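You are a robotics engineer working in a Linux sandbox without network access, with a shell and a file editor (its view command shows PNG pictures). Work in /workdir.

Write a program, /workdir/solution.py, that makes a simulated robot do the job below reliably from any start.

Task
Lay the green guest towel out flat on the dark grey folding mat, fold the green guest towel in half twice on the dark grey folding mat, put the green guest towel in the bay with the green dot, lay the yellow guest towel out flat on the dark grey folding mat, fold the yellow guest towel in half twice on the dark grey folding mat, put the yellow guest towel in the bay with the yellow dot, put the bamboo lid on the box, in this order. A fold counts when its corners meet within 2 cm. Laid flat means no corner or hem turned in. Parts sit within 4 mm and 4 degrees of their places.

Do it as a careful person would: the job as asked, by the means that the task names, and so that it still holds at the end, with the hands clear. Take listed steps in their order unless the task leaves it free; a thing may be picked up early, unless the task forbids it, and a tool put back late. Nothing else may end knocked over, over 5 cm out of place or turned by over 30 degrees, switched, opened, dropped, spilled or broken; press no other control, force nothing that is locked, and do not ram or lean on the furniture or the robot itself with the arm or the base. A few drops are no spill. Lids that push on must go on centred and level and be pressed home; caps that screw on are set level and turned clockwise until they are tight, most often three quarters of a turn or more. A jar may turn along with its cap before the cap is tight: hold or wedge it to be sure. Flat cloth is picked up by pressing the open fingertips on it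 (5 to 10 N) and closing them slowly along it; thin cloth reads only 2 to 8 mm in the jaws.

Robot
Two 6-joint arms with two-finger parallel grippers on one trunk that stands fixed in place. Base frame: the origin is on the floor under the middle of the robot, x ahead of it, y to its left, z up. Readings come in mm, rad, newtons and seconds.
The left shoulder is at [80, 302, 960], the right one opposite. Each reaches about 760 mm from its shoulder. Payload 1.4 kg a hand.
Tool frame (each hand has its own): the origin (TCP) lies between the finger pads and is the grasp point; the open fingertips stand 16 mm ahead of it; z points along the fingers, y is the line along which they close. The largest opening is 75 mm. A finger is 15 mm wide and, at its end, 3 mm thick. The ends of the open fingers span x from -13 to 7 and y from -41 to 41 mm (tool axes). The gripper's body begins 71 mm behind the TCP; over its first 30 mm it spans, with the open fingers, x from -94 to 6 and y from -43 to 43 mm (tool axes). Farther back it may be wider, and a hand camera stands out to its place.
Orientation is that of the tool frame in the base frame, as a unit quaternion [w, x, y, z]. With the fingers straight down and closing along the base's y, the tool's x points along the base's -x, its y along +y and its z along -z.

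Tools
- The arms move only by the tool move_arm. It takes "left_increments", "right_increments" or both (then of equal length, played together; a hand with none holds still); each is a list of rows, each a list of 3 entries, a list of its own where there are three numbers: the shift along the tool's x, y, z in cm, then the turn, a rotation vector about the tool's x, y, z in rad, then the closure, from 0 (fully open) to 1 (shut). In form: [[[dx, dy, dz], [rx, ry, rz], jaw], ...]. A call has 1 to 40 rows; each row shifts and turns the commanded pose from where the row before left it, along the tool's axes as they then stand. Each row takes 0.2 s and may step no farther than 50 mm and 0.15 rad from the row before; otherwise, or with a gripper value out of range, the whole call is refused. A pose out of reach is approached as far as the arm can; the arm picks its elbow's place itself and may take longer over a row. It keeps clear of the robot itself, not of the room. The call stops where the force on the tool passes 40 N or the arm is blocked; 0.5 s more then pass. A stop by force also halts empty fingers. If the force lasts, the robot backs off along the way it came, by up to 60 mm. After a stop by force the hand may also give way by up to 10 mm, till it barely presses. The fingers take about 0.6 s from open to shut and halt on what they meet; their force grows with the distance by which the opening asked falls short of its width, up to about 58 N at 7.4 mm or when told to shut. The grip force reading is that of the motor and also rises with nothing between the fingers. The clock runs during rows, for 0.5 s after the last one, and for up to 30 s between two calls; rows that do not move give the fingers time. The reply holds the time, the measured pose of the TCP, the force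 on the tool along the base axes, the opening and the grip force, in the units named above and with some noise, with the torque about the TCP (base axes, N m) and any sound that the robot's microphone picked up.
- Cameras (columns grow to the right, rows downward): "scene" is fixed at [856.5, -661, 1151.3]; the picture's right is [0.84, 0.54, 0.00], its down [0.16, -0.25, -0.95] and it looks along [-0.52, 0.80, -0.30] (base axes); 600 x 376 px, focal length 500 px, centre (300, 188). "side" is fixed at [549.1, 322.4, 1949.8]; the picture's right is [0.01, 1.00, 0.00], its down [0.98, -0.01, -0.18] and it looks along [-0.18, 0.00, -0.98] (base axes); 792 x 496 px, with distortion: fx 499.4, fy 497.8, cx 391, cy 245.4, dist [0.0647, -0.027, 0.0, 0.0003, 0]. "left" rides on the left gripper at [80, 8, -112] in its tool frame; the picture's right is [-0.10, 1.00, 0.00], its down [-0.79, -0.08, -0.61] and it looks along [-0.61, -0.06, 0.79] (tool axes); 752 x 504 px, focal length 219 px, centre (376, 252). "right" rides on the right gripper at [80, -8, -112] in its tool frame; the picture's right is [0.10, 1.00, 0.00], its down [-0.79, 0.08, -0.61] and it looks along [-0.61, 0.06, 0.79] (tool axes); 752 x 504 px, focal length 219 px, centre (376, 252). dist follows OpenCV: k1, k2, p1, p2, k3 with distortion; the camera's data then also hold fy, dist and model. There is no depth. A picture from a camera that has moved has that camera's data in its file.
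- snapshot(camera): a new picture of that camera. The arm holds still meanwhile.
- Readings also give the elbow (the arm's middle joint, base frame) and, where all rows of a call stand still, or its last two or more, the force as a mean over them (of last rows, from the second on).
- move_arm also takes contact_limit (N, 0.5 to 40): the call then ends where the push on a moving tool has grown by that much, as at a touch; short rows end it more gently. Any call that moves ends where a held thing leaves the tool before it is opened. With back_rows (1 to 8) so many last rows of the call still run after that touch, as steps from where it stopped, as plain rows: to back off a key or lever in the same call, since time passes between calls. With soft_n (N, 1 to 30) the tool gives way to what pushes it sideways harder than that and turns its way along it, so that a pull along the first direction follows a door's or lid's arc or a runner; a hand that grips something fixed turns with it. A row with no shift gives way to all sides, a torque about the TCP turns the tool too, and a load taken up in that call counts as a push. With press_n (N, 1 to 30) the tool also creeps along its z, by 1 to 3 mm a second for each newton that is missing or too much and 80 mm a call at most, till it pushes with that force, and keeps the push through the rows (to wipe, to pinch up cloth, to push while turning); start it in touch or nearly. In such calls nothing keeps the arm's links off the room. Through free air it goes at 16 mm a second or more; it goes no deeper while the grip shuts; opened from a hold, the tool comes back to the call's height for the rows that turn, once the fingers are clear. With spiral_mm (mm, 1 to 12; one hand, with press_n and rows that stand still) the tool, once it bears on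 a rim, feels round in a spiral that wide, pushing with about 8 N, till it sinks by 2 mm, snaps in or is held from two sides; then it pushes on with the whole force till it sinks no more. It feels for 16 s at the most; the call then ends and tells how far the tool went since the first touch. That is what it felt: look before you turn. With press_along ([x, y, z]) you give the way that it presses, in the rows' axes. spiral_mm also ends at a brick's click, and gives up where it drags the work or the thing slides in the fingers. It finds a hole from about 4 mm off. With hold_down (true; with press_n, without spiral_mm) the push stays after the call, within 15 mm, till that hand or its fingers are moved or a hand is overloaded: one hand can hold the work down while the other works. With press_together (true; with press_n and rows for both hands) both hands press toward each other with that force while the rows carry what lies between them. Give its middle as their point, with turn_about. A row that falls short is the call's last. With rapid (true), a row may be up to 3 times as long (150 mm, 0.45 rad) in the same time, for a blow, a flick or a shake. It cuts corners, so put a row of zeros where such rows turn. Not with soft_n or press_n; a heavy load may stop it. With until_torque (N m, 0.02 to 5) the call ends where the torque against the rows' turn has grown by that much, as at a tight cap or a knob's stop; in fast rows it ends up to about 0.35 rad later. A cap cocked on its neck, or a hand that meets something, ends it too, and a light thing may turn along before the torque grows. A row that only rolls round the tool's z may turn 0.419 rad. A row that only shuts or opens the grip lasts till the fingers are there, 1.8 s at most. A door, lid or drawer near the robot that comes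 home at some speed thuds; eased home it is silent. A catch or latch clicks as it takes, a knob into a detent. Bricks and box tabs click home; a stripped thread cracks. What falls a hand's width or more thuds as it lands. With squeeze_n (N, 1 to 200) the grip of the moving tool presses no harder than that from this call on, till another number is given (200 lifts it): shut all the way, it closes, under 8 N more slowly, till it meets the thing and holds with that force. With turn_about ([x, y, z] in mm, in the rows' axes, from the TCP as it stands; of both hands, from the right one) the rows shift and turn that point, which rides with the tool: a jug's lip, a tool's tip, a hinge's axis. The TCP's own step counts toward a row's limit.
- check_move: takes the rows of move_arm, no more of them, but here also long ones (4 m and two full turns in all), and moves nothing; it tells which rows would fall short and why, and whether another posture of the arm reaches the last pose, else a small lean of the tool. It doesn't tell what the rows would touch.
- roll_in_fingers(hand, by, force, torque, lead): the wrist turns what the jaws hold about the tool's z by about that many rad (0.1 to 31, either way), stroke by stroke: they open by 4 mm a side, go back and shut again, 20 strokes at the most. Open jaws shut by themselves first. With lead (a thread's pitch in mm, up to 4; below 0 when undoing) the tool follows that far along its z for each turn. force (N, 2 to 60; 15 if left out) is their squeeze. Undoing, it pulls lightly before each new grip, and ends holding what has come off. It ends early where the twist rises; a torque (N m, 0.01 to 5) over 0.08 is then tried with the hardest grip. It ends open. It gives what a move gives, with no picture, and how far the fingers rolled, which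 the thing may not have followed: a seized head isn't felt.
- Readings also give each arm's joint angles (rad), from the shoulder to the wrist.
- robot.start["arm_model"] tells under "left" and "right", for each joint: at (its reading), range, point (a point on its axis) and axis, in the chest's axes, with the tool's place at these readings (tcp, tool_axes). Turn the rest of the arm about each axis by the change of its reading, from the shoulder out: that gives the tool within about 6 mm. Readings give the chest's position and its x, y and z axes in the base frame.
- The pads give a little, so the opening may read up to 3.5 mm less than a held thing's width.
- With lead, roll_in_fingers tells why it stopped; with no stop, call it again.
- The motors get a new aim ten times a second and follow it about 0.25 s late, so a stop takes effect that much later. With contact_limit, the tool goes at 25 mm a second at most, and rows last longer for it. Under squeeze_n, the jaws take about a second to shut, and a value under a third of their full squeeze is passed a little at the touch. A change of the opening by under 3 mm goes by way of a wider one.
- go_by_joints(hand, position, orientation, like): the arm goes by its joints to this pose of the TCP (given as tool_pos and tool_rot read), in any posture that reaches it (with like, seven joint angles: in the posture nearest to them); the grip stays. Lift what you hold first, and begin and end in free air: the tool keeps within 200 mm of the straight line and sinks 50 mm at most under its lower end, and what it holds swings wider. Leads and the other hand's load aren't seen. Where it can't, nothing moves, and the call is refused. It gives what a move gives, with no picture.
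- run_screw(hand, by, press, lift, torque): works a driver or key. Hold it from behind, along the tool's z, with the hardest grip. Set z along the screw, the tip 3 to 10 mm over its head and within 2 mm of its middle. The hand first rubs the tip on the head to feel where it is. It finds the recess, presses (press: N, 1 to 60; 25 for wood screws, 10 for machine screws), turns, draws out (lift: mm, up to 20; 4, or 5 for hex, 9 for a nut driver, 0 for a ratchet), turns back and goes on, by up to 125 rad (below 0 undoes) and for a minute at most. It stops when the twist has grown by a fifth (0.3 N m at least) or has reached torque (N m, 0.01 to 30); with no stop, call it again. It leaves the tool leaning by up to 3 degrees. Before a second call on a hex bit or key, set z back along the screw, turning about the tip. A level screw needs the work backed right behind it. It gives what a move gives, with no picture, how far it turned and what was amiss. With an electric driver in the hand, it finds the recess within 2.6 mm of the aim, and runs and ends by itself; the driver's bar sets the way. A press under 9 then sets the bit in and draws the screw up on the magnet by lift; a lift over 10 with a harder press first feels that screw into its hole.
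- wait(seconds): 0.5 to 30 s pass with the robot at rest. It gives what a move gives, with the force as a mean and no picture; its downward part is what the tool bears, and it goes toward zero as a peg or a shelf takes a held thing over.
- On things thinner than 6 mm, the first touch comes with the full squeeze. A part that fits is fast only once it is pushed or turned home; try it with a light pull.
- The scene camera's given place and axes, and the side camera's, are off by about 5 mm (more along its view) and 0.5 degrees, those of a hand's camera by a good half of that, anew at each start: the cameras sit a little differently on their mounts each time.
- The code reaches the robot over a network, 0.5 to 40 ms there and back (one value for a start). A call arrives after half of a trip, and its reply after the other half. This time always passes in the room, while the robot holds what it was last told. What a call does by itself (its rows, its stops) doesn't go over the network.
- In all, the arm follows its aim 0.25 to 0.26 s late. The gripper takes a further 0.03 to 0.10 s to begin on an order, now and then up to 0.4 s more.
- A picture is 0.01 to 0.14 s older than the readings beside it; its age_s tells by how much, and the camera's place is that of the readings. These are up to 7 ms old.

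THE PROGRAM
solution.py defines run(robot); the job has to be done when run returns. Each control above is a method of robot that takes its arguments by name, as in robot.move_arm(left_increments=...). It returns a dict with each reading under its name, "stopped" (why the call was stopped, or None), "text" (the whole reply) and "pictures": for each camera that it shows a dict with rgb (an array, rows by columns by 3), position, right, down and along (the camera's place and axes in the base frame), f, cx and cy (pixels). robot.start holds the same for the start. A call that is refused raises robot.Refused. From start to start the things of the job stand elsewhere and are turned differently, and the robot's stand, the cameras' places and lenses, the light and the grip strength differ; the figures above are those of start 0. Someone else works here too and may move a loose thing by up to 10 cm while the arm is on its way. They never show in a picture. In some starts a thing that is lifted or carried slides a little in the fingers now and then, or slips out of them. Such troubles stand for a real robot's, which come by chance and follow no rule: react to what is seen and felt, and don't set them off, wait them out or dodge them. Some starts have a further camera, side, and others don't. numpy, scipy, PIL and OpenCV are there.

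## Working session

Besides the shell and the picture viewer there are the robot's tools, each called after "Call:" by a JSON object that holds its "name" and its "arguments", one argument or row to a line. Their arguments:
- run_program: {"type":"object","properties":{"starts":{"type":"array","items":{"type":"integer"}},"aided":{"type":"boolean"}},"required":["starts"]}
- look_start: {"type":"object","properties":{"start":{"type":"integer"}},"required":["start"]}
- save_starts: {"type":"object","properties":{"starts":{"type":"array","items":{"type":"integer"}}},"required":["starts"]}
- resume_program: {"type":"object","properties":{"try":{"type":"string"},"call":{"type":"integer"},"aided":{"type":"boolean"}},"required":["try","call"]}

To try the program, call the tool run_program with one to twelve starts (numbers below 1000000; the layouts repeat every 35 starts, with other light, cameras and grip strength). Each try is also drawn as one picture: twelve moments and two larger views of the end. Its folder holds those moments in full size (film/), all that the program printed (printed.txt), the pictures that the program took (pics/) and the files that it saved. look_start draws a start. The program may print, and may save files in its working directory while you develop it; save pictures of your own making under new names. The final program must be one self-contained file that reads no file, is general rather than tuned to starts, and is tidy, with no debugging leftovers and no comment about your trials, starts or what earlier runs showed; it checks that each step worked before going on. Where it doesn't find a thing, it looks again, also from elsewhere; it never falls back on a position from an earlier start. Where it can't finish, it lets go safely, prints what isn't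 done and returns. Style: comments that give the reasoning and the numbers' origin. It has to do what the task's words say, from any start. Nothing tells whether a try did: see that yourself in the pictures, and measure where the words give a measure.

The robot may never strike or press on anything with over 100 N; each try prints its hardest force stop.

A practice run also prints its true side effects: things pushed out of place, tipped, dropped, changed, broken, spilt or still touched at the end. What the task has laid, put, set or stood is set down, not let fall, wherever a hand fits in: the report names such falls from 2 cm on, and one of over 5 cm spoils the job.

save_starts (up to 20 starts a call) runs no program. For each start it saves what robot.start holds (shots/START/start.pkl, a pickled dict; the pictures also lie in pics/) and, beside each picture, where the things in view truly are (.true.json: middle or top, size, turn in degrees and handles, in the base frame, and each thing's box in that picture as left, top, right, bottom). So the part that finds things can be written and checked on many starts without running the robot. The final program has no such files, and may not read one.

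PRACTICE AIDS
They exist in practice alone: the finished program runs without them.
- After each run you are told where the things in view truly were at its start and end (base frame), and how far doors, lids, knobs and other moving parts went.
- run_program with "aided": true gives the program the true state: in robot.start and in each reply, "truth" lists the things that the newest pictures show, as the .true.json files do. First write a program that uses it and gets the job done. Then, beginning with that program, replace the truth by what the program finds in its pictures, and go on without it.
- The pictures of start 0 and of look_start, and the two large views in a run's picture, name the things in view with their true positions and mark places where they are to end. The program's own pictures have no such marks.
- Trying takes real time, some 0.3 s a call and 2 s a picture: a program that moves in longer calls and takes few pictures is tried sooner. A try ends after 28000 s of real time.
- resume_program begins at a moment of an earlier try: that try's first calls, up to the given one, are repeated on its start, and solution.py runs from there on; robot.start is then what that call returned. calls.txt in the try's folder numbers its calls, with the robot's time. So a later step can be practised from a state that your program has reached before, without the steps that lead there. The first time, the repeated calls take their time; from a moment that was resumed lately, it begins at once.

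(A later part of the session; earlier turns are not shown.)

```bash
cd /workdir && wc -l src/*.py && cat src/j_job.py && cat dev.py
```

```text
   255 src/a_base.py
   205 src/b_cam.py
   235 src/c_clear.py
   123 src/d_find.py
   226 src/e_cloth.py
   217 src/f_look.py
   454 src/g_flat.py
   234 src/h_fold.py
   278 src/i_pack.py
    66 src/j_job.py
  2293 total


# ---------------------------------------------------------------------------------------------
# The job
# ---------------------------------------------------------------------------------------------

# Until how many seconds of work on a towel its corners may be seen how far apart. The measure is good to 2 mm, so the
# first figures keep to the task's 20 mm; the last ones settle for less rather than leave the towel out of the box.
TOLERANCES = ((1100, 19), (1500, 20), (1750, 22), (1950, 28), (2300, 60))
TRIES = 40


class Job(Packer):

    def do_towel(self, colour, waiting):
        """Flat, folded twice, into its bay; whatever comes out uneven is opened and begun again from the flat towel."""
        self.waiting, self.open_corner = waiting, None
        self.work = self.choose_work()
        begun, carried, boxed = self.reply["time"], False, False
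        for _ in range(TRIES):
            self.tolerance = next((apart for until, apart in TOLERANCES if self.reply["time"] < begun + until), None)
            if self.tolerance is None:
                break
            try:
                if boxed:
                    boxed = False
                    self.take_out(colour)
                tips = self.lay_flat(colour)
                carried = False
                try:
                    stack = self.fold_twice(colour, tips)
                except Uneven as uneven:
                    self.note("trouble", str(uneven))
                    self.places[colour] = self.work.p
                    self.lay_out(uneven.grips)
                    continue
                carried = True
                self.put_away(colour, *stack)
                boxed = True
                self.check_bay(colour)
                self.note("done", colour)
                return
            except Trouble as trouble:
                # A towel that is not on the table has slipped out of the fingers in its bay.
                boxed = boxed or (carried and isinstance(trouble, Lost))
                self.recover(trouble)
        raise Trouble(f"the {colour} towel is not folded and in its bay")

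    def work_through(self):
        steps = [("finding the mat, the box and the lid", self.get_bearings),
                 ("the green towel", lambda: self.do_towel("green", "yellow")),
                 ("the yellow towel", lambda: self.do_towel("yellow", None)),
                 ("the lid", self.put_lid_on)]
        for k, (_, step) in enumerate(steps):
            try:
                step()
            except Trouble as trouble:
                self.recover(trouble)
                print(f"Stopped: {trouble}. Not done: {', '.join(name for name, _ in steps[k:])}.")
                break
        with contextlib.suppress(Trouble):
            self.reach({})


def run(robot):
    Job(robot).work_through()
import time, pickle, glob, os
def load():
    src=''.join(open(f).read() for f in sorted(glob.glob('/workdir/src/*.py')))
    return src
import linecache; _s=load(); linecache.cache['src']=(len(_s),None,_s.splitlines(True),'src'); exec(compile(_s,'src','exec'),globals())
class Rec:
    """wraps the robot: logs calls, saves pictures with the truth"""
    def __init__(s,robot):
        s._r=robot; s.start=robot.start; s.Refused=robot.Refused; s.f=open('log.txt','w'); s.t0=time.time(); s.last=robot.start; s.truth={}; s.n=0; s.tag=''; s.shots=[]; s.quiet=False
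        s._t(robot.start)
    def _t(s,r):
        for t in r.get('truth') or []: s.truth[t['name']]=t
    def T(s,name): return [t for n,t in s.truth.items() if name in n][0]
    def corners(s,c='green'): return np.array(s.T(c+' guest')['own_corners'])
    def log(s,*a): print('[%.0f/%.1f]'%(time.time()-s.t0,s.last['time']),*[np.round(x,1).tolist() if isinstance(x,np.ndarray) else (round(x,2) if isinstance(x,float) else x) for x in a],file=s.f,flush=True)
    def tlog(s,c):
        t=s.T(c+' guest'); s.log('   truth',c,np.array(t['own_corners']).astype(int).tolist(),t['lies_open'],t['top_z'])
    def __getattr__(s,name):
        def f(**k):
            r=getattr(s._r,name)(**k); s._t(r); s.calls=getattr(s,'__dict__').get('calls',0)+1
            if name=='snapshot':
                c=k['camera']; P=r['pictures'][c]; s.n+=1; fn=f's{s.n:03d}_{s.tag}_{c}.png'
                cv2.imwrite(fn,np.asarray(P['rgb'])[...,::-1])
                s.shots.append(dict(file=fn,cam=c,call=s.calls,pic={a:b for a,b in P.items() if a!='rgb'},truth=list(s.truth.values()),r={a:b for a,b in s.last.items() if a not in('pictures','truth','text','arm_model')}))
                pickle.dump(s.shots,open('shots.pkl','wb'))
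            elif 'time' in r:
                s.last=r
                odd=[l[:150] for l in r['text'].split('\n') if any(w in l for w in('short','sound','heard','stopped'))]
                if odd or not s.quiet:
                    s.log('#%d'%s.calls,*[x for h in HANDS if h+'_increments' in k for x in(h[0].upper(),len(k[h+'_increments']),np.array(r[h+'_tool_pos']).round().astype(int),'F',np.array(r.get(h+'_mean force',r[h+'_wrist_force'])),'w',r[h+'_grip_width'],r[h+'_grip_force'])],*odd)
            return r
        return f
TOP=[c for c in (globals().get(n) for n in('Job','Packer','Folder','Spreader')) if c][0]
def startno(): return int(os.getcwd().split('start')[-1].split('_')[0])
def runno(): return int(os.getcwd().split('/')[-1][:3])
class TimeUp(Exception): pass
class Dev(TOP):
    def __init__(s,robot,state=None):
        s.rec=Rec(robot); s.rec.quiet=True; super().__init__(s.rec); s.log=s.rec.log; s.states={}; s.nshape=0; s.viewids=[]
        if state:
            run,call=state; S=pickle.load(open(glob.glob('/workdir/runs/%s/states.pkl'%run)[0],'rb')); d=S[max(k for k in S if k<=call)]
            s.rec.calls=call; s.rec.truth={**d['truth'],**s.rec.truth}
            for a,(e,i) in zip(s.arms,d['arms']): a.errors,a.information=e,i; a.resync(); a.jaw=1. if a.width<20 else a.jaw
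            for k in('mat','work','box','lid'): setattr(s,k,Block(*d[k]))
            s.places=d['places']
    def layers(s,c,N,E,tag):
        """L1..L4 relative to their mean; the order is fixed after fold 1"""
        if not s.aided(): return
        C=s.tc(c)
        if tag=='F2' or not hasattr(s,'ord'):
            if hasattr(s,'C1'):
                A=s.C1; e=(A-A.mean(0))@E; fx=sorted([k for k in range(4) if e[k]>0],key=lambda k:A[k,2]); mv=sorted([k for k in range(4) if e[k]<=0],key=lambda k:-A[k,2]); s.ord=fx+mv
                if len(s.ord)==4: D=A[s.ord]; s.log('   strip: L2-L1',np.round([(D[1]-D[0])@E,(D[1]-D[0])@N]).astype(int),'L3-L4',np.round([-(D[2]-D[3])@E,(D[2]-D[3])@N]).astype(int))
            else: s.ord=list(np.argsort(C[:,2]))
        C=C[s.ord]; D=C-C[:2].mean(0)
        s.log('  ',tag.ljust(8),'e',np.round(D@E).astype(int),'n',np.round(D@N).astype(int),'z',C[:,2].astype(int)-740,'XY',round(max(dist(a,b) for a in C for b in C)),'top',int(s.rec.T(c+' guest')['top_z'])-740)
    def outer_corner(s,c,view,near,out,layers):
        r=super().outer_corner(c,view,near,out,layers)
        if layers==1 and s.aided():
            C=s.tc(c); t=min(C,key=lambda q:dist(q,near)+2*q[2]); s.log('   lower seen-true',(r-t)[:2],'near-true',(near-t)[:2],'z',t[2]-740)
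            s.lowers=getattr(s,'lowers',[])+[dict(view=s.rec.n,call=s.rec.calls,near=near,out=out,true=t,colour=c)]; pickle.dump(s.lowers,open('lowers.pkl','wb'))
            if getattr(s,'cheat',0): return t
        return r
    def pairs(s,strip,tag):
        if not s.aided(): return
        C=strip.local(s.tc(s.colour)); o=[sorted([q for q in C if q[1]*k>0],key=lambda q:-q[2]) for k in(1,-1)]
        if all(len(x)==2 for x in o): s.log('  ',tag,'L',(o[0][0]-o[0][1])[[1,0,2]].round().astype(int),'R',(o[1][0]-o[1][1])[[1,0,2]].round().astype(int),'low',*[x[1][[1,0]].round().astype(int) for x in o])
    def call(s,control,**k):
        if (time.time()-s.rec.t0>s.cap or os.path.exists('/workdir/STOP')) and all(a.jaw<0.9 for a in s.arms): raise TimeUp()
        return super().call(control,**k)
    cap=1e9; nfold=0
    def job(s,cap):
        s.cap=cap
        try: s.work_through(); s.log('FINISHED')
        except TimeUp: s.log('time up')
        except Exception: import traceback; s.log('CRASH',traceback.format_exc())
    def take_out(s,c): s.log('TAKE OUT'); return super().take_out(c)
    def get_bearings(s): super().get_bearings(); s.report()
    def save(s):
        if s.lid:
            s.states[s.rec.calls]=dict(arms=[(a.errors,a.information) for a in s.arms],places=dict(s.places),truth=dict(s.rec.truth),**{k:(b.p,b.yaw,b.half,b.top) for k in('mat','work','box','lid') for b in [getattr(s,k)]})
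            pickle.dump(s.states,open('states.pkl','wb'))
    def look(s,arm):
        v=super().look(arm); s.rec.shots[-1]['fit']=(v.p,v.R,v.fits); pickle.dump(s.rec.shots,open('shots.pkl','wb')); s.viewids.append(s.rec.n); s.save(); return v
    def towel(s,c,**k):
        s.viewids=[]; s.colour=c; return super().towel(c,**k)
    def own(s,p):
        """truth -> the program's frame"""
        m=s.rec.T('folding mat'); return (np.array(p,float)-m['top'])@rot(UP*np.radians(m['yaw']+90))@s.mat.R.T+s.mat.p
    def tc(s,c): return s.own(s.rec.corners(c))
    def aided(s): return bool(s.rec.truth)
    def report(s):
        if not s.aided(): return
        m=s.rec.T('folding mat'); out=['mat',s.mat.p[:2]-m['top'][:2],np.degrees(s.mat.yaw)-m['yaw']-90,'work',s.mat.local(s.work.p)[:2],round(np.degrees(s.work.yaw-s.mat.yaw))]
        for n,b in(('towel box',s.box),('lid',s.lid)):
            t=s.rec.T(n); out+=[n,(b.p-s.own(t['centre']))[:2],wrap(np.degrees(b.yaw-s.mat.yaw)-t['yaw']+m['yaw'],180)]
        s.log(*out,'fits',[x['fit'][2] for x in s.rec.shots if 'fit' in x])
    def note(s,kind,*a):
        if kind=='shape':
            c,sh,tips=a; s.nshape+=1; s.colour=c; t=s.rec.T(c+' guest') if s.aided() else None
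            C=s.tc(c) if t else np.zeros((0,3)); s.C=C
            s.log('SHAPE',s.nshape,'#%d'%s.rec.calls,c,'area %.2f'%(sh.area/62500),'whole' if sh.whole else 'PART',*(['open',t['lies_open'],'top',int(t['top_z'])] if t else []),*(['far-left-near-right',np.linalg.norm(q-np.roll(q,1,0),axis=1).astype(int),'diag',int(dist(q[0],q[2])),int(dist(q[1],q[3]))] if tips is not None and (q:=np.roll(tips,-int(np.argmax(s.work.local(tips)@vec(1,1,0))),0)) is not None else []),'at',s.work.local(sh.middle)[:2].astype(int))
            s.rec.f.flush(); s.shapes=getattr(s,'shapes',[])+[dict(n=s.nshape,colour=c,views=list(s.viewids),C=C,call=s.rec.calls,grips=[],truth=t,middle=sh.middle)]; pickle.dump(s.shapes,open('shapes.pkl','wb'))
        elif kind=='choice':
            s.shapes[-1]['grips']=a[1]; s.shapes[-1].setdefault('tried',[]).append(a); pickle.dump(s.shapes,open('shapes.pkl','wb'))
            s.log('   choice',float(a[0]),*[('c' if k else 'h')+('%d:%d'%(d.argmin(),d.min()) if len(d) else '') for p,k in a[1] for d in [np.linalg.norm((s.C-p)[:,:2],axis=1)]])
        elif kind=='pinched':
            if s.aided():
                for x in a[0]: s.look(x)
                C=s.tc(s.colour); T=[x.pose[0]+TIP*x.pose[1][:,2] for x in a[0]]; y=[x.pose[1][:,1] for x in a[0]][0]; y=y*np.sign(y@(heading(s.work.yaw)+heading(s.work.yaw+np.pi/2))); m=np.mean(T,0)
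                s.log('   pinched: corners along closing line',np.round((C-m)@y).astype(int),'miss',*[np.round(t-sp)[:2].astype(int) for t,(sp,_) in zip(T,a[0].values())])
        elif kind=='folded':
            c,k,sh,b,ex=a; s.log('FOLD%d'%k,'#%d'%s.rec.calls,c,'size',b.half*2,'filled',float(ex),'area %.3f'%(sh.area/62500),'yaw',int(np.degrees(b.yaw-s.work.yaw))); s.C1=s.tc(c) if k==1 and s.aided() else getattr(s,'C1',None); s.C1 is None and delattr(s,'C1')
            s.folds=getattr(s,'folds',[])+[dict(k=k,colour=c,views=list(s.viewids),C=s.tc(c) if s.aided() else None,call=s.rec.calls,block=(b.p,b.yaw,b.half),excess=ex)]; pickle.dump(s.folds,open('folds.pkl','wb'))
        elif kind=='closeup':
            s.closeups=getattr(s,'closeups',[])+[dict(zip('colour corner N E boxed drop outward'.split(),a),view=s.rec.n,call=s.rec.calls,C=s.tc(a[0]) if s.aided() else None)]; pickle.dump(s.closeups,open('closeups.pkl','wb'))
        elif kind=='corners': s.closeups[-1]['seen']=a[0]
        elif kind=='resting': s.closeups[-1]['resting']=a[0]; pickle.dump(s.closeups,open('closeups.pkl','wb'))
        elif kind=='apart':
            f=s.closeups[-1]; C=f['C']
            if C is not None and f['drop']==LAYER: C=C[np.argsort([dist(c,f['corner']) for c in C])[:2]]
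            s.log('CHECK','bay' if f['boxed'] else 'strip' if f['drop']==LAYER else 'stack','#%d'%s.rec.calls,'seen',round(a[0]),'only',round(farthest(f['seen'])),'true',round(farthest(C)) if C is not None else '?','tol',a[1],'out',f['outward'])
        elif kind=='layers': s.layers(*a)
        elif kind=='upper': s.pairs(a[0],'held'); s.log('   shifts',*[a[0].local(a[0].p+x)[[1,0]] for x in a[3].values()])
        elif kind=='upper laid': s.hand_view(s.left); s.pairs(a[0],'laid'); s.log('   miss',*[a[0].local(a[0].p+x.pose[0]-x.goal[0])[[1,0,2]] for x in s.arms])
        elif kind=='strip':
            st,ends,side,ap=a; s.pairs(st,'PAIRS'); s.log('   strip side',side,'L',*[x for k in(1,-1) for x in [((ends[k][0]-ends[k][1])@st.R)[[1,0]],'R']][:-1],'uneven',float(ap),'tol',s.tolerance)
        elif kind=='caught': s.log('   pinch',*a)
        elif kind=='stage':
            if s.aided() and getattr(s,'trace',0): s.rec.tag=a[0]; a[0]=='top' or s.hand_view(a[1]); s.rec.tag='end'
            if s.aided() and (getattr(s,'trace',0) or a[0]=='top'):
                tag,arm,E,N=a[:4]; A=s.C1; e=(A-A.mean(0))@E; o=sorted([k for k in range(4) if e[k]>0],key=lambda k:A[k,2])+sorted([k for k in range(4) if e[k]<=0],key=lambda k:-A[k,2])
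                C=s.tc(s.colour)[o]; D=C-arm.tip; F=np.c_[E,N,UP]
                s.log('  ',tag.ljust(8),'tip',np.round((arm.tip-at(A.mean(0),740))@F).astype(int),'lean %.2f'%(arm.pose[1][:,2]@N),'e',np.round(D@E).astype(int),'n',np.round(D@N).astype(int),'z',C[:,2].astype(int)-740,*(['seen-true',np.round((a[4]-C[:2].mean(0))@F[:,:2]),'seen-end',np.round((a[4]-a[5])@F[:,:2])] if tag=='top' else []))
        elif kind in('stowed','over bay'):
            s.layers(*a,kind)
            if s.aided() and kind=='stowed': s.log('STOWED #%d'%s.rec.calls,'off bay (e,n)',(s.own(s.rec.T(a[0]+' guest')['centre'])-s.bay(a[0]))@np.c_[a[2],a[1]],'box moved',(s.own(s.rec.T('towel box')['centre'])-s.box.p)@np.c_[a[2],a[1]])
        elif kind=='room':
            s.log('ROOM #%d'%s.rec.calls,a[0],'area %.2f'%(a[1].area/62500),'depth',float(a[2])); s.shapes=getattr(s,'shapes',[])+[dict(n=0,colour=a[0],views=list(s.viewids),C=s.tc(a[0]) if s.aided() else np.zeros((0,3)),middle=a[1].middle,call=s.rec.calls,grips=[])]
        elif kind=='end':
            arm,way,flap,d=a; s.log('   end',arm.name,'way',int(round(way@s.work.R[:,1])),'flap',float(flap),'moved',float(d@way),'z',float(arm.tip[2]-740))
        elif kind=='box':
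            s.log('BOX #%d'%s.rec.calls,'score',a[1],'doubt',a[2],'moved',(a[0].p-s.box.p)[:2],*(['est-true',(a[0].p-s.own(s.rec.T('towel box')['centre']))[:2]] if s.aided() else []))
        elif kind=='lid':
            s.log('LID #%d'%s.rec.calls,'score',a[1],'doubt',a[2]); s.box and s.lidlog(a[0])
        elif kind=='lifted':
            s.aided() and s.hand_view(a[0]); s.log('   hand',a[0].pose[0],'F',a[0].force,'w',a[0].width); s.lidlog(s.box)
        else: s.log('  ',kind,*a)
    def lidlog(s,b):
        if s.aided():
            t=s.rec.T('lid'); x=s.rec.T('towel box'); m=s.rec.T('folding mat')
            s.log('   est-true',(b.p-s.own(t['centre']))[:2],wrap(np.degrees(b.yaw-s.mat.yaw)-t['yaw']+m['yaw'],180),'lid-box',np.subtract(t['centre'],x['centre'])[:2],wrap(t['yaw']-x['yaw'],180),'z',t['foot_top_z'],'tilt',t['tilt'],'box',np.subtract(x['centre'],m['top'])[:2])
    def rel(s,n,c='green',tag=''):
        if not s.aided(): return
        C=s.tc(c); e=np.cross(UP,n); D=C-C.mean(0); t=s.rec.T(c+' guest')
        s.log('  ',tag,'n',np.round(D@n).astype(int),'e',np.round(D@e).astype(int),'z',C[:,2].astype(int)-740,'xy',round(max(dist(a,b) for a in C for b in C)),'3d',round(max(np.linalg.norm(a-b) for a in C for b in C)),t['lies_open'],int(t['top_z']))
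```

```bash
cd /workdir && cat src/a_base.py src/b_cam.py
```

```text
import contextlib
import copy
import itertools

import cv2
import numpy as np
from scipy import ndimage
from scipy.spatial.transform import Rotation

UP = np.array([0.0, 0.0, 1.0])
FINGERS_DOWN = np.diag([-1.0, 1.0, -1.0])
HANDS = ("left", "right")
COLOURS = ("green", "yellow")

TABLE = 740.0                   # height of the work top; the calibration absorbs what it is off by
MAT = (185.0, 255.0)            # half depth and half width of the folding mat
TOWEL = 250.0                   # side of a guest towel
TIP = 18.0                      # the TCP stands this far over a surface that the fingertips touch
OPEN = 75.0                     # largest opening of the jaws
PINCH_PUSH = 7.5                # N, the middle of the 5 to 10 N that picks up cloth
CASE = (173.0, 88.0)            # half length and half width of the box and of its lid
BAY = 85.0                      # from the middle of the box to that of a bay
BOX_FLOOR, BOX_TOP = TABLE + 6, TABLE + 55
BOX_SEEN = TABLE + 35           # the height at which views of the box's walls agree best
WALL = 8.0                      # thickness of the box's walls
PLUG, PLATE, KNOB = 8.0, 5.0, 22.0      # heights of the lid's parts, from below
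SEAT = BOX_TOP - TABLE - PLUG           # how far the lid is over the table when it sits on the box


class Trouble(Exception):
    """A step could not be done; the text says which."""


class Slip(Trouble):
    """The fingers have missed or lost a towel."""


class Lost(Trouble):
    """A towel is nowhere on or round the mat."""


class Snag(Trouble):
    """A towel clings to a finger of this arm."""

    def __init__(self, arm):
        super().__init__(f"the towel clings to the {arm.name} hand")
        self.arm = arm


class Uneven(Trouble):
    """The corners of a folded towel lie too far apart; by these grips it can be opened again."""

    def __init__(self, apart, grips):
        super().__init__(f"the towel's corners lie {apart:.0f} mm apart")
        self.grips = grips


def vec(*values):
    return np.array(values, float)


def at(point, z):
    """The point over (or under) this one at height z."""
    return vec(point[0], point[1], z)


def unit(v):
    return v / max(np.linalg.norm(v), 1e-9)


def dist(a, b):
    """Distance in the plane of the table."""
    return float(np.hypot(a[0] - b[0], a[1] - b[1]))


def bearing(v):
    return float(np.arctan2(v[1], v[0]))


def heading(angle):
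    return vec(np.cos(angle), np.sin(angle), 0)


def wrap(angle, period=2 * np.pi):
    return (angle + period / 2) % period - period / 2


def rot(rotvec):
    return cv2.Rodrigues(np.asarray(rotvec, float))[0]


def rotvec(matrix):
    return Rotation.from_matrix(matrix).as_rotvec()


def facing(yaw, lean=0.0):
    """Fingers down and the camera looking along yaw; with lean the fingers point that way as well."""
    return rot(UP * yaw) @ rot([0, -lean, 0]) @ FINGERS_DOWN


def tipped(R, toward, angle):
    """R with the fingers swung from straight down toward a level direction."""
    return rot(np.cross(toward, UP) * angle) @ R


def nudged(p, R, change):
    """The pose after a small shift (change[:3]) and turn (change[3:]), both in base axes."""
    return p + change[:3], rot(change[3:]) @ R


# ---------------------------------------------------------------------------------------------
# Arms
# ---------------------------------------------------------------------------------------------

class Arm:
    """One arm: its reach, what it was last told, and how far its readings are from the truth.

    Link lengths and joint ranges are those of robot.start["arm_model"].
    """

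    UPPER, FORE, FORE_RISE, WRIST = 264.0, 252.2, 0.240, 74.0
    WRIST_TO_TCP = vec(44.0, 0, 166.3)
    CAMERA = vec(80.0, 0, -112.0)
    STIFFNESS = vec(80, 80, 80, 10, 10, 10) * 1000.0      # N mm per rad, from pressing on the table
    # Spread of the unknown errors: joint zeros, sag under the arm's weight, the arm's foot (which also
    # takes up the error of the first estimate of the mat), and the camera's mount.
    SPREAD = np.r_[[0.02, 0.03, 0.03, 0.04, 0.04, 0.04], [0.002, 0.002, 0.01, 0.01],
                   [12, 12, 4, 0.008, 0.008, 0.025], [2.5, 2.5, 2.5, 0.004, 0.004, 0.004]]

    def __init__(self, name, reply):
        self.name = name
        self.side = 1 if name == "left" else -1
        self.foot = vec(60, 300 * self.side, 919)
        self.information = np.diag(self.SPREAD ** -2)
        self.errors = np.zeros(len(self.SPREAD))
        self.read(reply)
        self.jaw = 1 - self.width / OPEN
        self.resync()

    def read(self, reply):
        w, x, y, z = reply[self.name + "_tool_rot"]
        self.reading = vec(*reply[self.name + "_tool_pos"]), Rotation.from_quat([x, y, z, w]).as_matrix()
        self.width, self.squeeze = reply[self.name + "_grip_width"], reply[self.name + "_grip_force"]
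        self.force = vec(*reply.get(self.name + "_mean force", reply[self.name + "_wrist_force"]))

    def resync(self):
        """Take the measured pose as the commanded one, as the robot does after a stop."""
        self.command = self.reading
        self.goal = self.pose
        self.push = 0.0
        self.trim = np.zeros(6)         # added to the commands to make up for the joints' friction

    def chain(self, p, R):
        """Joint points, joint axes, and the room (rad) left to the nearest joint limit; negative if out of reach."""
        wrist = p - R @ self.WRIST_TO_TCP
        out = unit(at(wrist - self.foot, 0))
        across = vec(-out[1], out[0], 0)
        z = R[:, 2]
        pitch = np.arctan2(-z[2], z @ out)
        ahead = out * np.cos(pitch) - UP * np.sin(pitch)
        over = out * np.sin(pitch) + UP * np.cos(pitch)
        shoulder = at(self.foot, 960) + 20 * out
        hinge = wrist - self.WRIST * ahead
        span = hinge - shoulder
        length = np.linalg.norm(span)
        cos_bend = (length ** 2 - self.UPPER ** 2 - self.FORE ** 2) / (2 * self.UPPER * self.FORE)
        bend = np.arccos(np.clip(cos_bend, -1, 1))
        lean = np.arctan2(span @ out, span[2]) - np.arctan2(self.FORE * np.sin(bend),
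                                                            self.UPPER + self.FORE * np.cos(bend))
        elbow = shoulder + self.UPPER * (out * np.sin(lean) + UP * np.cos(lean))
        flex = pitch - (lean + bend + self.FORE_RISE - np.pi / 2)
        roll = np.arctan2(R[:, 1] @ over, -R[:, 0] @ over)
        # The elbow is kept 0.3 rad short of straight, where the arm could no longer follow.
        room = min(bend - 0.3 - 4 * max(cos_bend - 1, 0), 2.8 - bend, 1.536 - abs(flex), 2.059 - abs(roll),
                   2.059 - lean, 1.536 - abs(np.arcsin(np.clip(z @ across, -1, 1))))
        points = np.array([self.foot, shoulder, elbow, hinge, wrist, wrist])
        return points, np.array([UP, across, across, across, over, z]), room

    def jacobian(self, p, R):
        points, axes, _ = self.chain(p, R)
        return np.vstack([np.cross(axes, p - points).T, axes.T]), points, axes

    def error_terms(self, p, R):
        """How each unknown error moves the tool (all but the last six) and its camera (all of them)."""
        J, points, axes = self.jacobian(p, R)
        # Rough link masses (kg): they only give the sag its shape, its size is fitted.
        centres = np.array([points[1:3].mean(0), points[2:4].mean(0), points[3], (points[5] + p) / 2])
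        weights = -9.81e-3 * np.outer([1.3, 1.0, 0.85, 0.7], UP)
        load = [np.cross(centres[j - 1:] - points[j], weights[j - 1:]).sum(0) @ axes[j] for j in range(1, 5)]
        foot = np.eye(6)
        foot[:3, 3:] = np.cross(np.eye(3), p - self.foot).T
        mount = np.kron(np.eye(2), R)
        mount[:3, 3:] = np.cross(R @ self.CAMERA, R.T).T
        return np.hstack([J, J[:, 1:5] * load, foot, mount])

    def tool_error(self, p, R):
        return self.error_terms(p, R)[:, :-6] @ self.errors[:-6]

    @property
    def pose(self):
        """Where the tool truly is."""
        return nudged(*self.reading, self.tool_error(*self.reading))

    @property
    def tip(self):
        """The point between the fingertips."""
        p, R = self.pose
        return p + TIP * R[:, 2]

    def give(self):
        """By how many mm the hand gives way for each newton that pushes it up."""
        return float((self.jacobian(*self.reading)[0][2] ** 2 / self.STIFFNESS).sum())

    def as_read(self, p, R):
        """What the readings say when the tool truly is at this pose."""
        rough = nudged(p, R, -self.tool_error(p, R))
        return nudged(p, R, -self.tool_error(*rough))

    def learn(self, terms, change, information):
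        """Kalman update with one measured error of the camera's pose."""
        weight = np.linalg.inv(np.linalg.inv(information) + np.diag(vec(0.6, 0.6, 0.6, 0.002, 0.002, 0.002) ** 2))
        self.information = self.information + terms.T @ weight @ terms
        self.errors = self.errors + np.linalg.solve(self.information,
                                                    terms.T @ weight @ (change - terms @ self.errors))

    def outward(self, p):
        return bearing(p[:2] - self.foot[:2])

    def leaned(self, p, R, room=0.1):
        """R, leaned outward (or a little inward) no more than it takes to reach p."""
        error = self.tool_error(p, R)
        for angle in sorted(np.arange(-16, 57) * 0.025, key=abs):
            leaning = tipped(R, heading(self.outward(p)), angle)
            if self.chain(*nudged(p, leaning, -error))[2] >= room:
                return leaning
        raise Trouble(f"the {self.name} hand cannot reach {np.round(p)}")

    def nearer(self, p, lean):
        """p, drawn toward the shoulder until the hand reaches it with no more than this lean."""
        R = facing(self.outward(p), lean)
        while self.chain(p, R)[2] < 0.15 and dist(p, self.foot) > 300:
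            p = p - 10 * heading(self.outward(p))
        return p

    def downward(self, p, yaw=None, lean=0.0):
        """facing(yaw, lean), by default away from the shoulder, and leaned further if p is out of reach."""
        return self.leaned(p, facing(self.outward(p) if yaw is None else yaw, lean))

    def command_for(self, p, R, push):
        """The command that brings the tool to this pose and has it bear down there with push (N)."""
        p, R = nudged(*self.as_read(p, R), self.trim)
        if push:
            J = self.jacobian(p, R)[0]
            p, R = nudged(p, R, J @ (-push * J[2] / self.STIFFNESS))
        return p, R


# ---------------------------------------------------------------------------------------------
# Pictures
# ---------------------------------------------------------------------------------------------

class View:
    """A picture and the camera that took it. log holds the logarithm of the colours: ratios of
    colours, which shading leaves alone, are differences there. Pixels hidden by the hand are NaN."""

    def __init__(self, picture):
        self.p = vec(*picture["position"])
        self.R = Rotation.from_matrix(np.array([picture["right"], picture["down"], picture["along"]]).T).as_matrix()
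        self.focal = vec(picture["f"], picture.get("fy", picture["f"]))
        self.centre = vec(picture["cx"], picture["cy"]) - 0.5
        self.distortion = picture.get("dist")
        self.log = np.log(np.asarray(picture["rgb"], np.float32)[..., :3] + 4)

    def pixels(self, points):
        c = (points - self.p) @ self.R
        u = c[..., :2] / np.maximum(c[..., 2:], 1e-3)
        if self.distortion is not None:
            k1, k2, _, _, k3 = self.distortion        # the tangential terms stay below a tenth of a pixel
            r = np.minimum((u * u).sum(-1, keepdims=True), 1.5)
            u = u * (1 + r * (k1 + r * (k2 + r * k3)))
        return np.clip(u * self.focal + self.centre, -9000, 9000)

    def sample(self, pixels):
        """Log colours at an (n, m, 2) array of pixels."""
        pixels = pixels.astype(np.float32)
        return cv2.remap(self.log, pixels[..., 0], pixels[..., 1], cv2.INTER_LINEAR, borderValue=(np.nan,) * 3)

    def moved(self, change, pivot):
        """The same picture with the camera shifted, and turned about pivot."""
        other = copy.copy(self)
        turn = rot(change[3:])
        other.p, other.R = pivot + turn @ (self.p - pivot) + change[:3], turn @ self.R
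        return other

    def hide(self, hulls):
        """Blank the convex bodies with these corner points."""
        mask = np.zeros(self.log.shape[:2], np.uint8)
        for points in hulls:
            points = points[(points - self.p) @ self.R[:, 2] > 5]
            if len(points) > 2:
                cv2.fillConvexPoly(mask, cv2.convexHull(self.pixels(points).astype(np.int32)), 1)
        self.log[cv2.dilate(mask, np.ones((9, 9), np.uint8)) > 0] = np.nan

    def without(self, blocks):
        other = copy.copy(self)
        other.log = self.log.copy()
        other.hide([block.corners() for block in blocks])
        return other


def hand_hulls(p, R, width):
    """Corner points of the two wedge-shaped fingers and of the gripper's body."""
    wedge = vec((7, -1, 18), (-13, -1, 18), (7, 5, 18), (-13, 5, 18), (8, -1, -71), (8, 26, -60),
                (8, 26, -75), (-94, 26, -60), (-94, -1, -60)) + (0, width / 2, 0)
    body = vec(*[(x, y, z) for x in (8, -94) for y in (-46, 46) for z in (-62, -135)])
    return [points @ R.T + p for points in (wedge, wedge * (1, -1, 1), body)]


def ramp(values, low, high):
    """0 up to low, 1 from high on; low may be the greater."""
    return np.clip((values - low) / (high - low), 0, 1)


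def tints(colours):
    """Lightness, and how much greener and bluer than red. Against the mat, the table is (0.5, 0.13, 0.16),
    the green towel (0, 0.22, 0), the yellow one (0.25, -0.17, -0.77) and bamboo (0.4, -0.23, -0.7)."""
    return colours.mean(-1), colours[..., 1] - colours[..., 0], colours[..., 2] - colours[..., 0]


def bamboo(colours):
    """1 for bamboo (and the yellow towel), 0 for grey, blue, green and red."""
    return ramp(colours[..., 1] - colours[..., 2], 0.03, 0.45) * ramp(tints(colours)[1], 0.2, 0.05)


def green(colours):
    _, greener, bluer = tints(colours)
    return ramp(np.minimum(greener + 0.09, greener - bluer), 0.02, 0.21)       # sheen takes 0.1 off the green


class Outline:
    """Straight edges of a known thing, sampled every 10 mm, each with the kind of edge it is."""

    def __init__(self, lines):
        samples = []
        for a, b, kind in lines:
            a, b = vec(*a), vec(*b)
            count = max(1, int(np.linalg.norm(b - a) / 10))
            samples += [(a + (b - a) * (k + 0.5) / count, unit(b - a), kind) for k in range(count)]
        self.points, self.along, self.kinds = (np.array(column) for column in zip(*samples))

    def placed(self, p, R):
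        other = copy.copy(self)
        other.points, other.along = self.points @ R.T + p, self.along @ R.T
        return other


def rectangle(half_x, half_y, z, kind):
    """Anticlockwise, so that the outside lies to the right of each edge."""
    corners = [(-half_x, -half_y, z), (half_x, -half_y, z), (half_x, half_y, z), (-half_x, half_y, z)]
    return [(corners[k - 1], corners[k], kind) for k in range(4)]


MAT_EDGE, MAT_LINE, BAMBOO_EDGE = range(3)
MAT_OUTLINE = Outline(rectangle(*MAT, 0, MAT_EDGE)
                      + [((t * MAT[0], 15 - MAT[1], 0), (t * MAT[0], MAT[1] - 15, 0), MAT_LINE) for t in (-.5, 0, .5)]
                      + [((15 - MAT[0], t * MAT[1], 0), (MAT[0] - 15, t * MAT[1], 0), MAT_LINE) for t in (-.5, 0, .5)])


def edge_strength(profiles, kinds):
    """How much each place along each profile (inside to outside) looks like its kind of edge; 1 is a clear one."""
    def shifted(k):
        return profiles[:, 4 + k:profiles.shape[1] - 4 + k]

    def light(k):
        return shifted(k).mean(2)

    inside, outside = (shifted(-2) + shifted(-3)) / 2, (shifted(2) + shifted(3)) / 2
    change = outside - inside
    bluer, greener = change[..., 2] - change[..., 0], change[..., 1] - change[..., 0]
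    grey = (np.abs(inside[..., 2] - inside[..., 0] - 0.05) < 0.25) & \
           (np.abs(inside[..., 1] - (inside[..., 0] + inside[..., 2]) / 2) < 0.12)
    # The table is lighter than the mat and some 0.15 bluer; the printed lines are a tenth lighter.
    border = (light(1) - light(-1)) / 0.2 * grey * np.clip((bluer - 0.02) / 0.06, 0, 1) * \
             (bluer < 0.45) * (greener > 0.02) * (greener < 0.35)
    line = (light(0) - np.maximum(inside.mean(2), outside.mean(2))) / 0.06 * grey * (np.abs(change).max(2) < 0.1)
    rim = (bamboo(shifted(-1)) - bamboo(shifted(1))) * 1.5 * (bamboo(inside) > 0.6) * (bamboo(outside) < 0.4)
    return np.maximum(np.nan_to_num(np.choose(kinds[:, None], [border, line, rim])), 0)


def edge_search(view, outline, pivot, reach):
    """Edge strengths up to reach pixels to either side of each sample, and how a change of the camera moves it."""
    u = view.pixels(outline.points)
    rows, columns = view.log.shape[:2]
    seen = ((outline.points - view.p) @ view.R[:, 2] > 40) & (u > -reach).all(1) & (u < (columns + reach, rows + reach)).all(1)
    if seen.sum() < 5:
        return None
    points, along, u = outline.points[seen], outline.along[seen], u[seen]
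    tangent = view.pixels(points + 5 * along) - view.pixels(points - 5 * along)
    normal = tangent[:, ::-1] * (-1, 1) / np.maximum(np.linalg.norm(tangent, axis=1), 1e-6)[:, None]
    normal[((view.pixels(points + np.cross(along, UP)) - u) * normal).sum(1) < 0] *= -1
    across = np.arange(-reach - 4, reach + 5)
    grid = (u[:, None, None] + normal[:, None, None] * across[:, None, None]
            + tangent[:, None, None] * np.linspace(-0.5, 0.5, 7)[:, None])
    profiles = view.sample(grid.reshape(len(u), -1, 2)).reshape(len(u), len(across), 7, 3).mean(2)
    slopes = np.stack([((view.moved(d, pivot).pixels(points) - u) * normal).sum(1) / d.sum()
                       for d in np.diag([0.1] * 3 + [1e-3] * 3)], 1)
    return edge_strength(profiles, outline.kinds[seen]), slopes, outline.kinds[seen]


def align(view, outline, pivot, expected, covariance):
    """The change of the camera's pose that lays the outline onto its edges in the picture.

    Random changes drawn from the prior are scored first, in ever narrower windows, then a robust least
    squares fit finishes. Returns the change, its information matrix and the number of samples that fit.
    """
    prior, root = np.linalg.inv(covariance), np.linalg.cholesky(covariance)
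    draws = np.random.default_rng(0).normal(size=(3000, 6)) @ root.T
    draws[0] = 0
    change = expected.copy()
    for reach, share, blur in ((60, 1.0, 4), (30, 0.45, 2), (14, 0.2, 1)):
        found = edge_search(view.moved(change, pivot), outline, pivot + change[:3], reach)
        if found is None:
            return expected, prior, 0
        strength, slopes, kinds = found
        strength = np.minimum(strength, 1) * np.where(kinds == MAT_LINE, 0.4, 1)[:, None]
        strength = ndimage.gaussian_filter1d(ndimage.maximum_filter1d(strength, 2 * blur + 1, axis=1), blur / 1.5, axis=1)
        places = np.clip(np.rint(share * draws @ slopes.T + reach).astype(int), 0, 2 * reach)
        off = change + share * draws - expected
        scores = strength[np.arange(len(strength)), places].sum(1) - 0.5 * ((off @ prior) * off).sum(1)
        change = change + share * draws[scores.argmax()]
    for reach in (7, 4, 3, 3):
        found = edge_search(view.moved(change, pivot), outline, pivot + change[:3], reach)
        if found is None:
            return expected, prior, 0
        strength, slopes, _ = found
        k = strength[:, 1:-1].argmax(1) + 1
        before, peak, after = (strength[np.arange(len(k)), k + j] for j in (-1, 0, 1))
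        offsets = k - reach + np.clip((before - after) / np.minimum(2 * (before + after - 2 * peak), -1e-6), -0.5, 0.5)
        trust = np.minimum(peak, 1) * (peak > 0.35) * (peak >= np.maximum(before, after))
        step = np.zeros(6)
        for _ in range(8):
            misses = offsets - slopes @ step
            weights = trust / (1 + (5 * misses / reach) ** 2) / 0.7 ** 2        # an edge is good to 0.7 px
            information = slopes.T @ (slopes * weights[:, None])
            step = np.linalg.solve(information + prior, slopes.T @ (weights * offsets) - prior @ (change - expected))
        change = np.r_[change[:3] + step[:3], rotvec(rot(step[3:]) @ rot(change[3:]))]
    return change, information + 1e-3 * prior, int(((trust > 0) & (np.abs(misses) < 1)).sum())


def placed_view(arm, view, mat):
    """The arm's view with its camera placed truly; what it shows of the mat also refines the arm's errors."""
    pivot = arm.reading[0]
    terms = arm.error_terms(*arm.reading)
    change = terms @ arm.errors
    covariance = terms @ np.linalg.inv(arm.information) @ terms.T + np.diag(vec(1.5, 1.5, 1.5, .005, .005, .005) ** 2)
    fitted, information, view.fits = align(view, MAT_OUTLINE.placed(mat.p, mat.R), pivot, change, covariance)
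    if view.fits >= 40:
        change = fitted
        arm.learn(terms, fitted, information)
    return view.moved(change, pivot)
```

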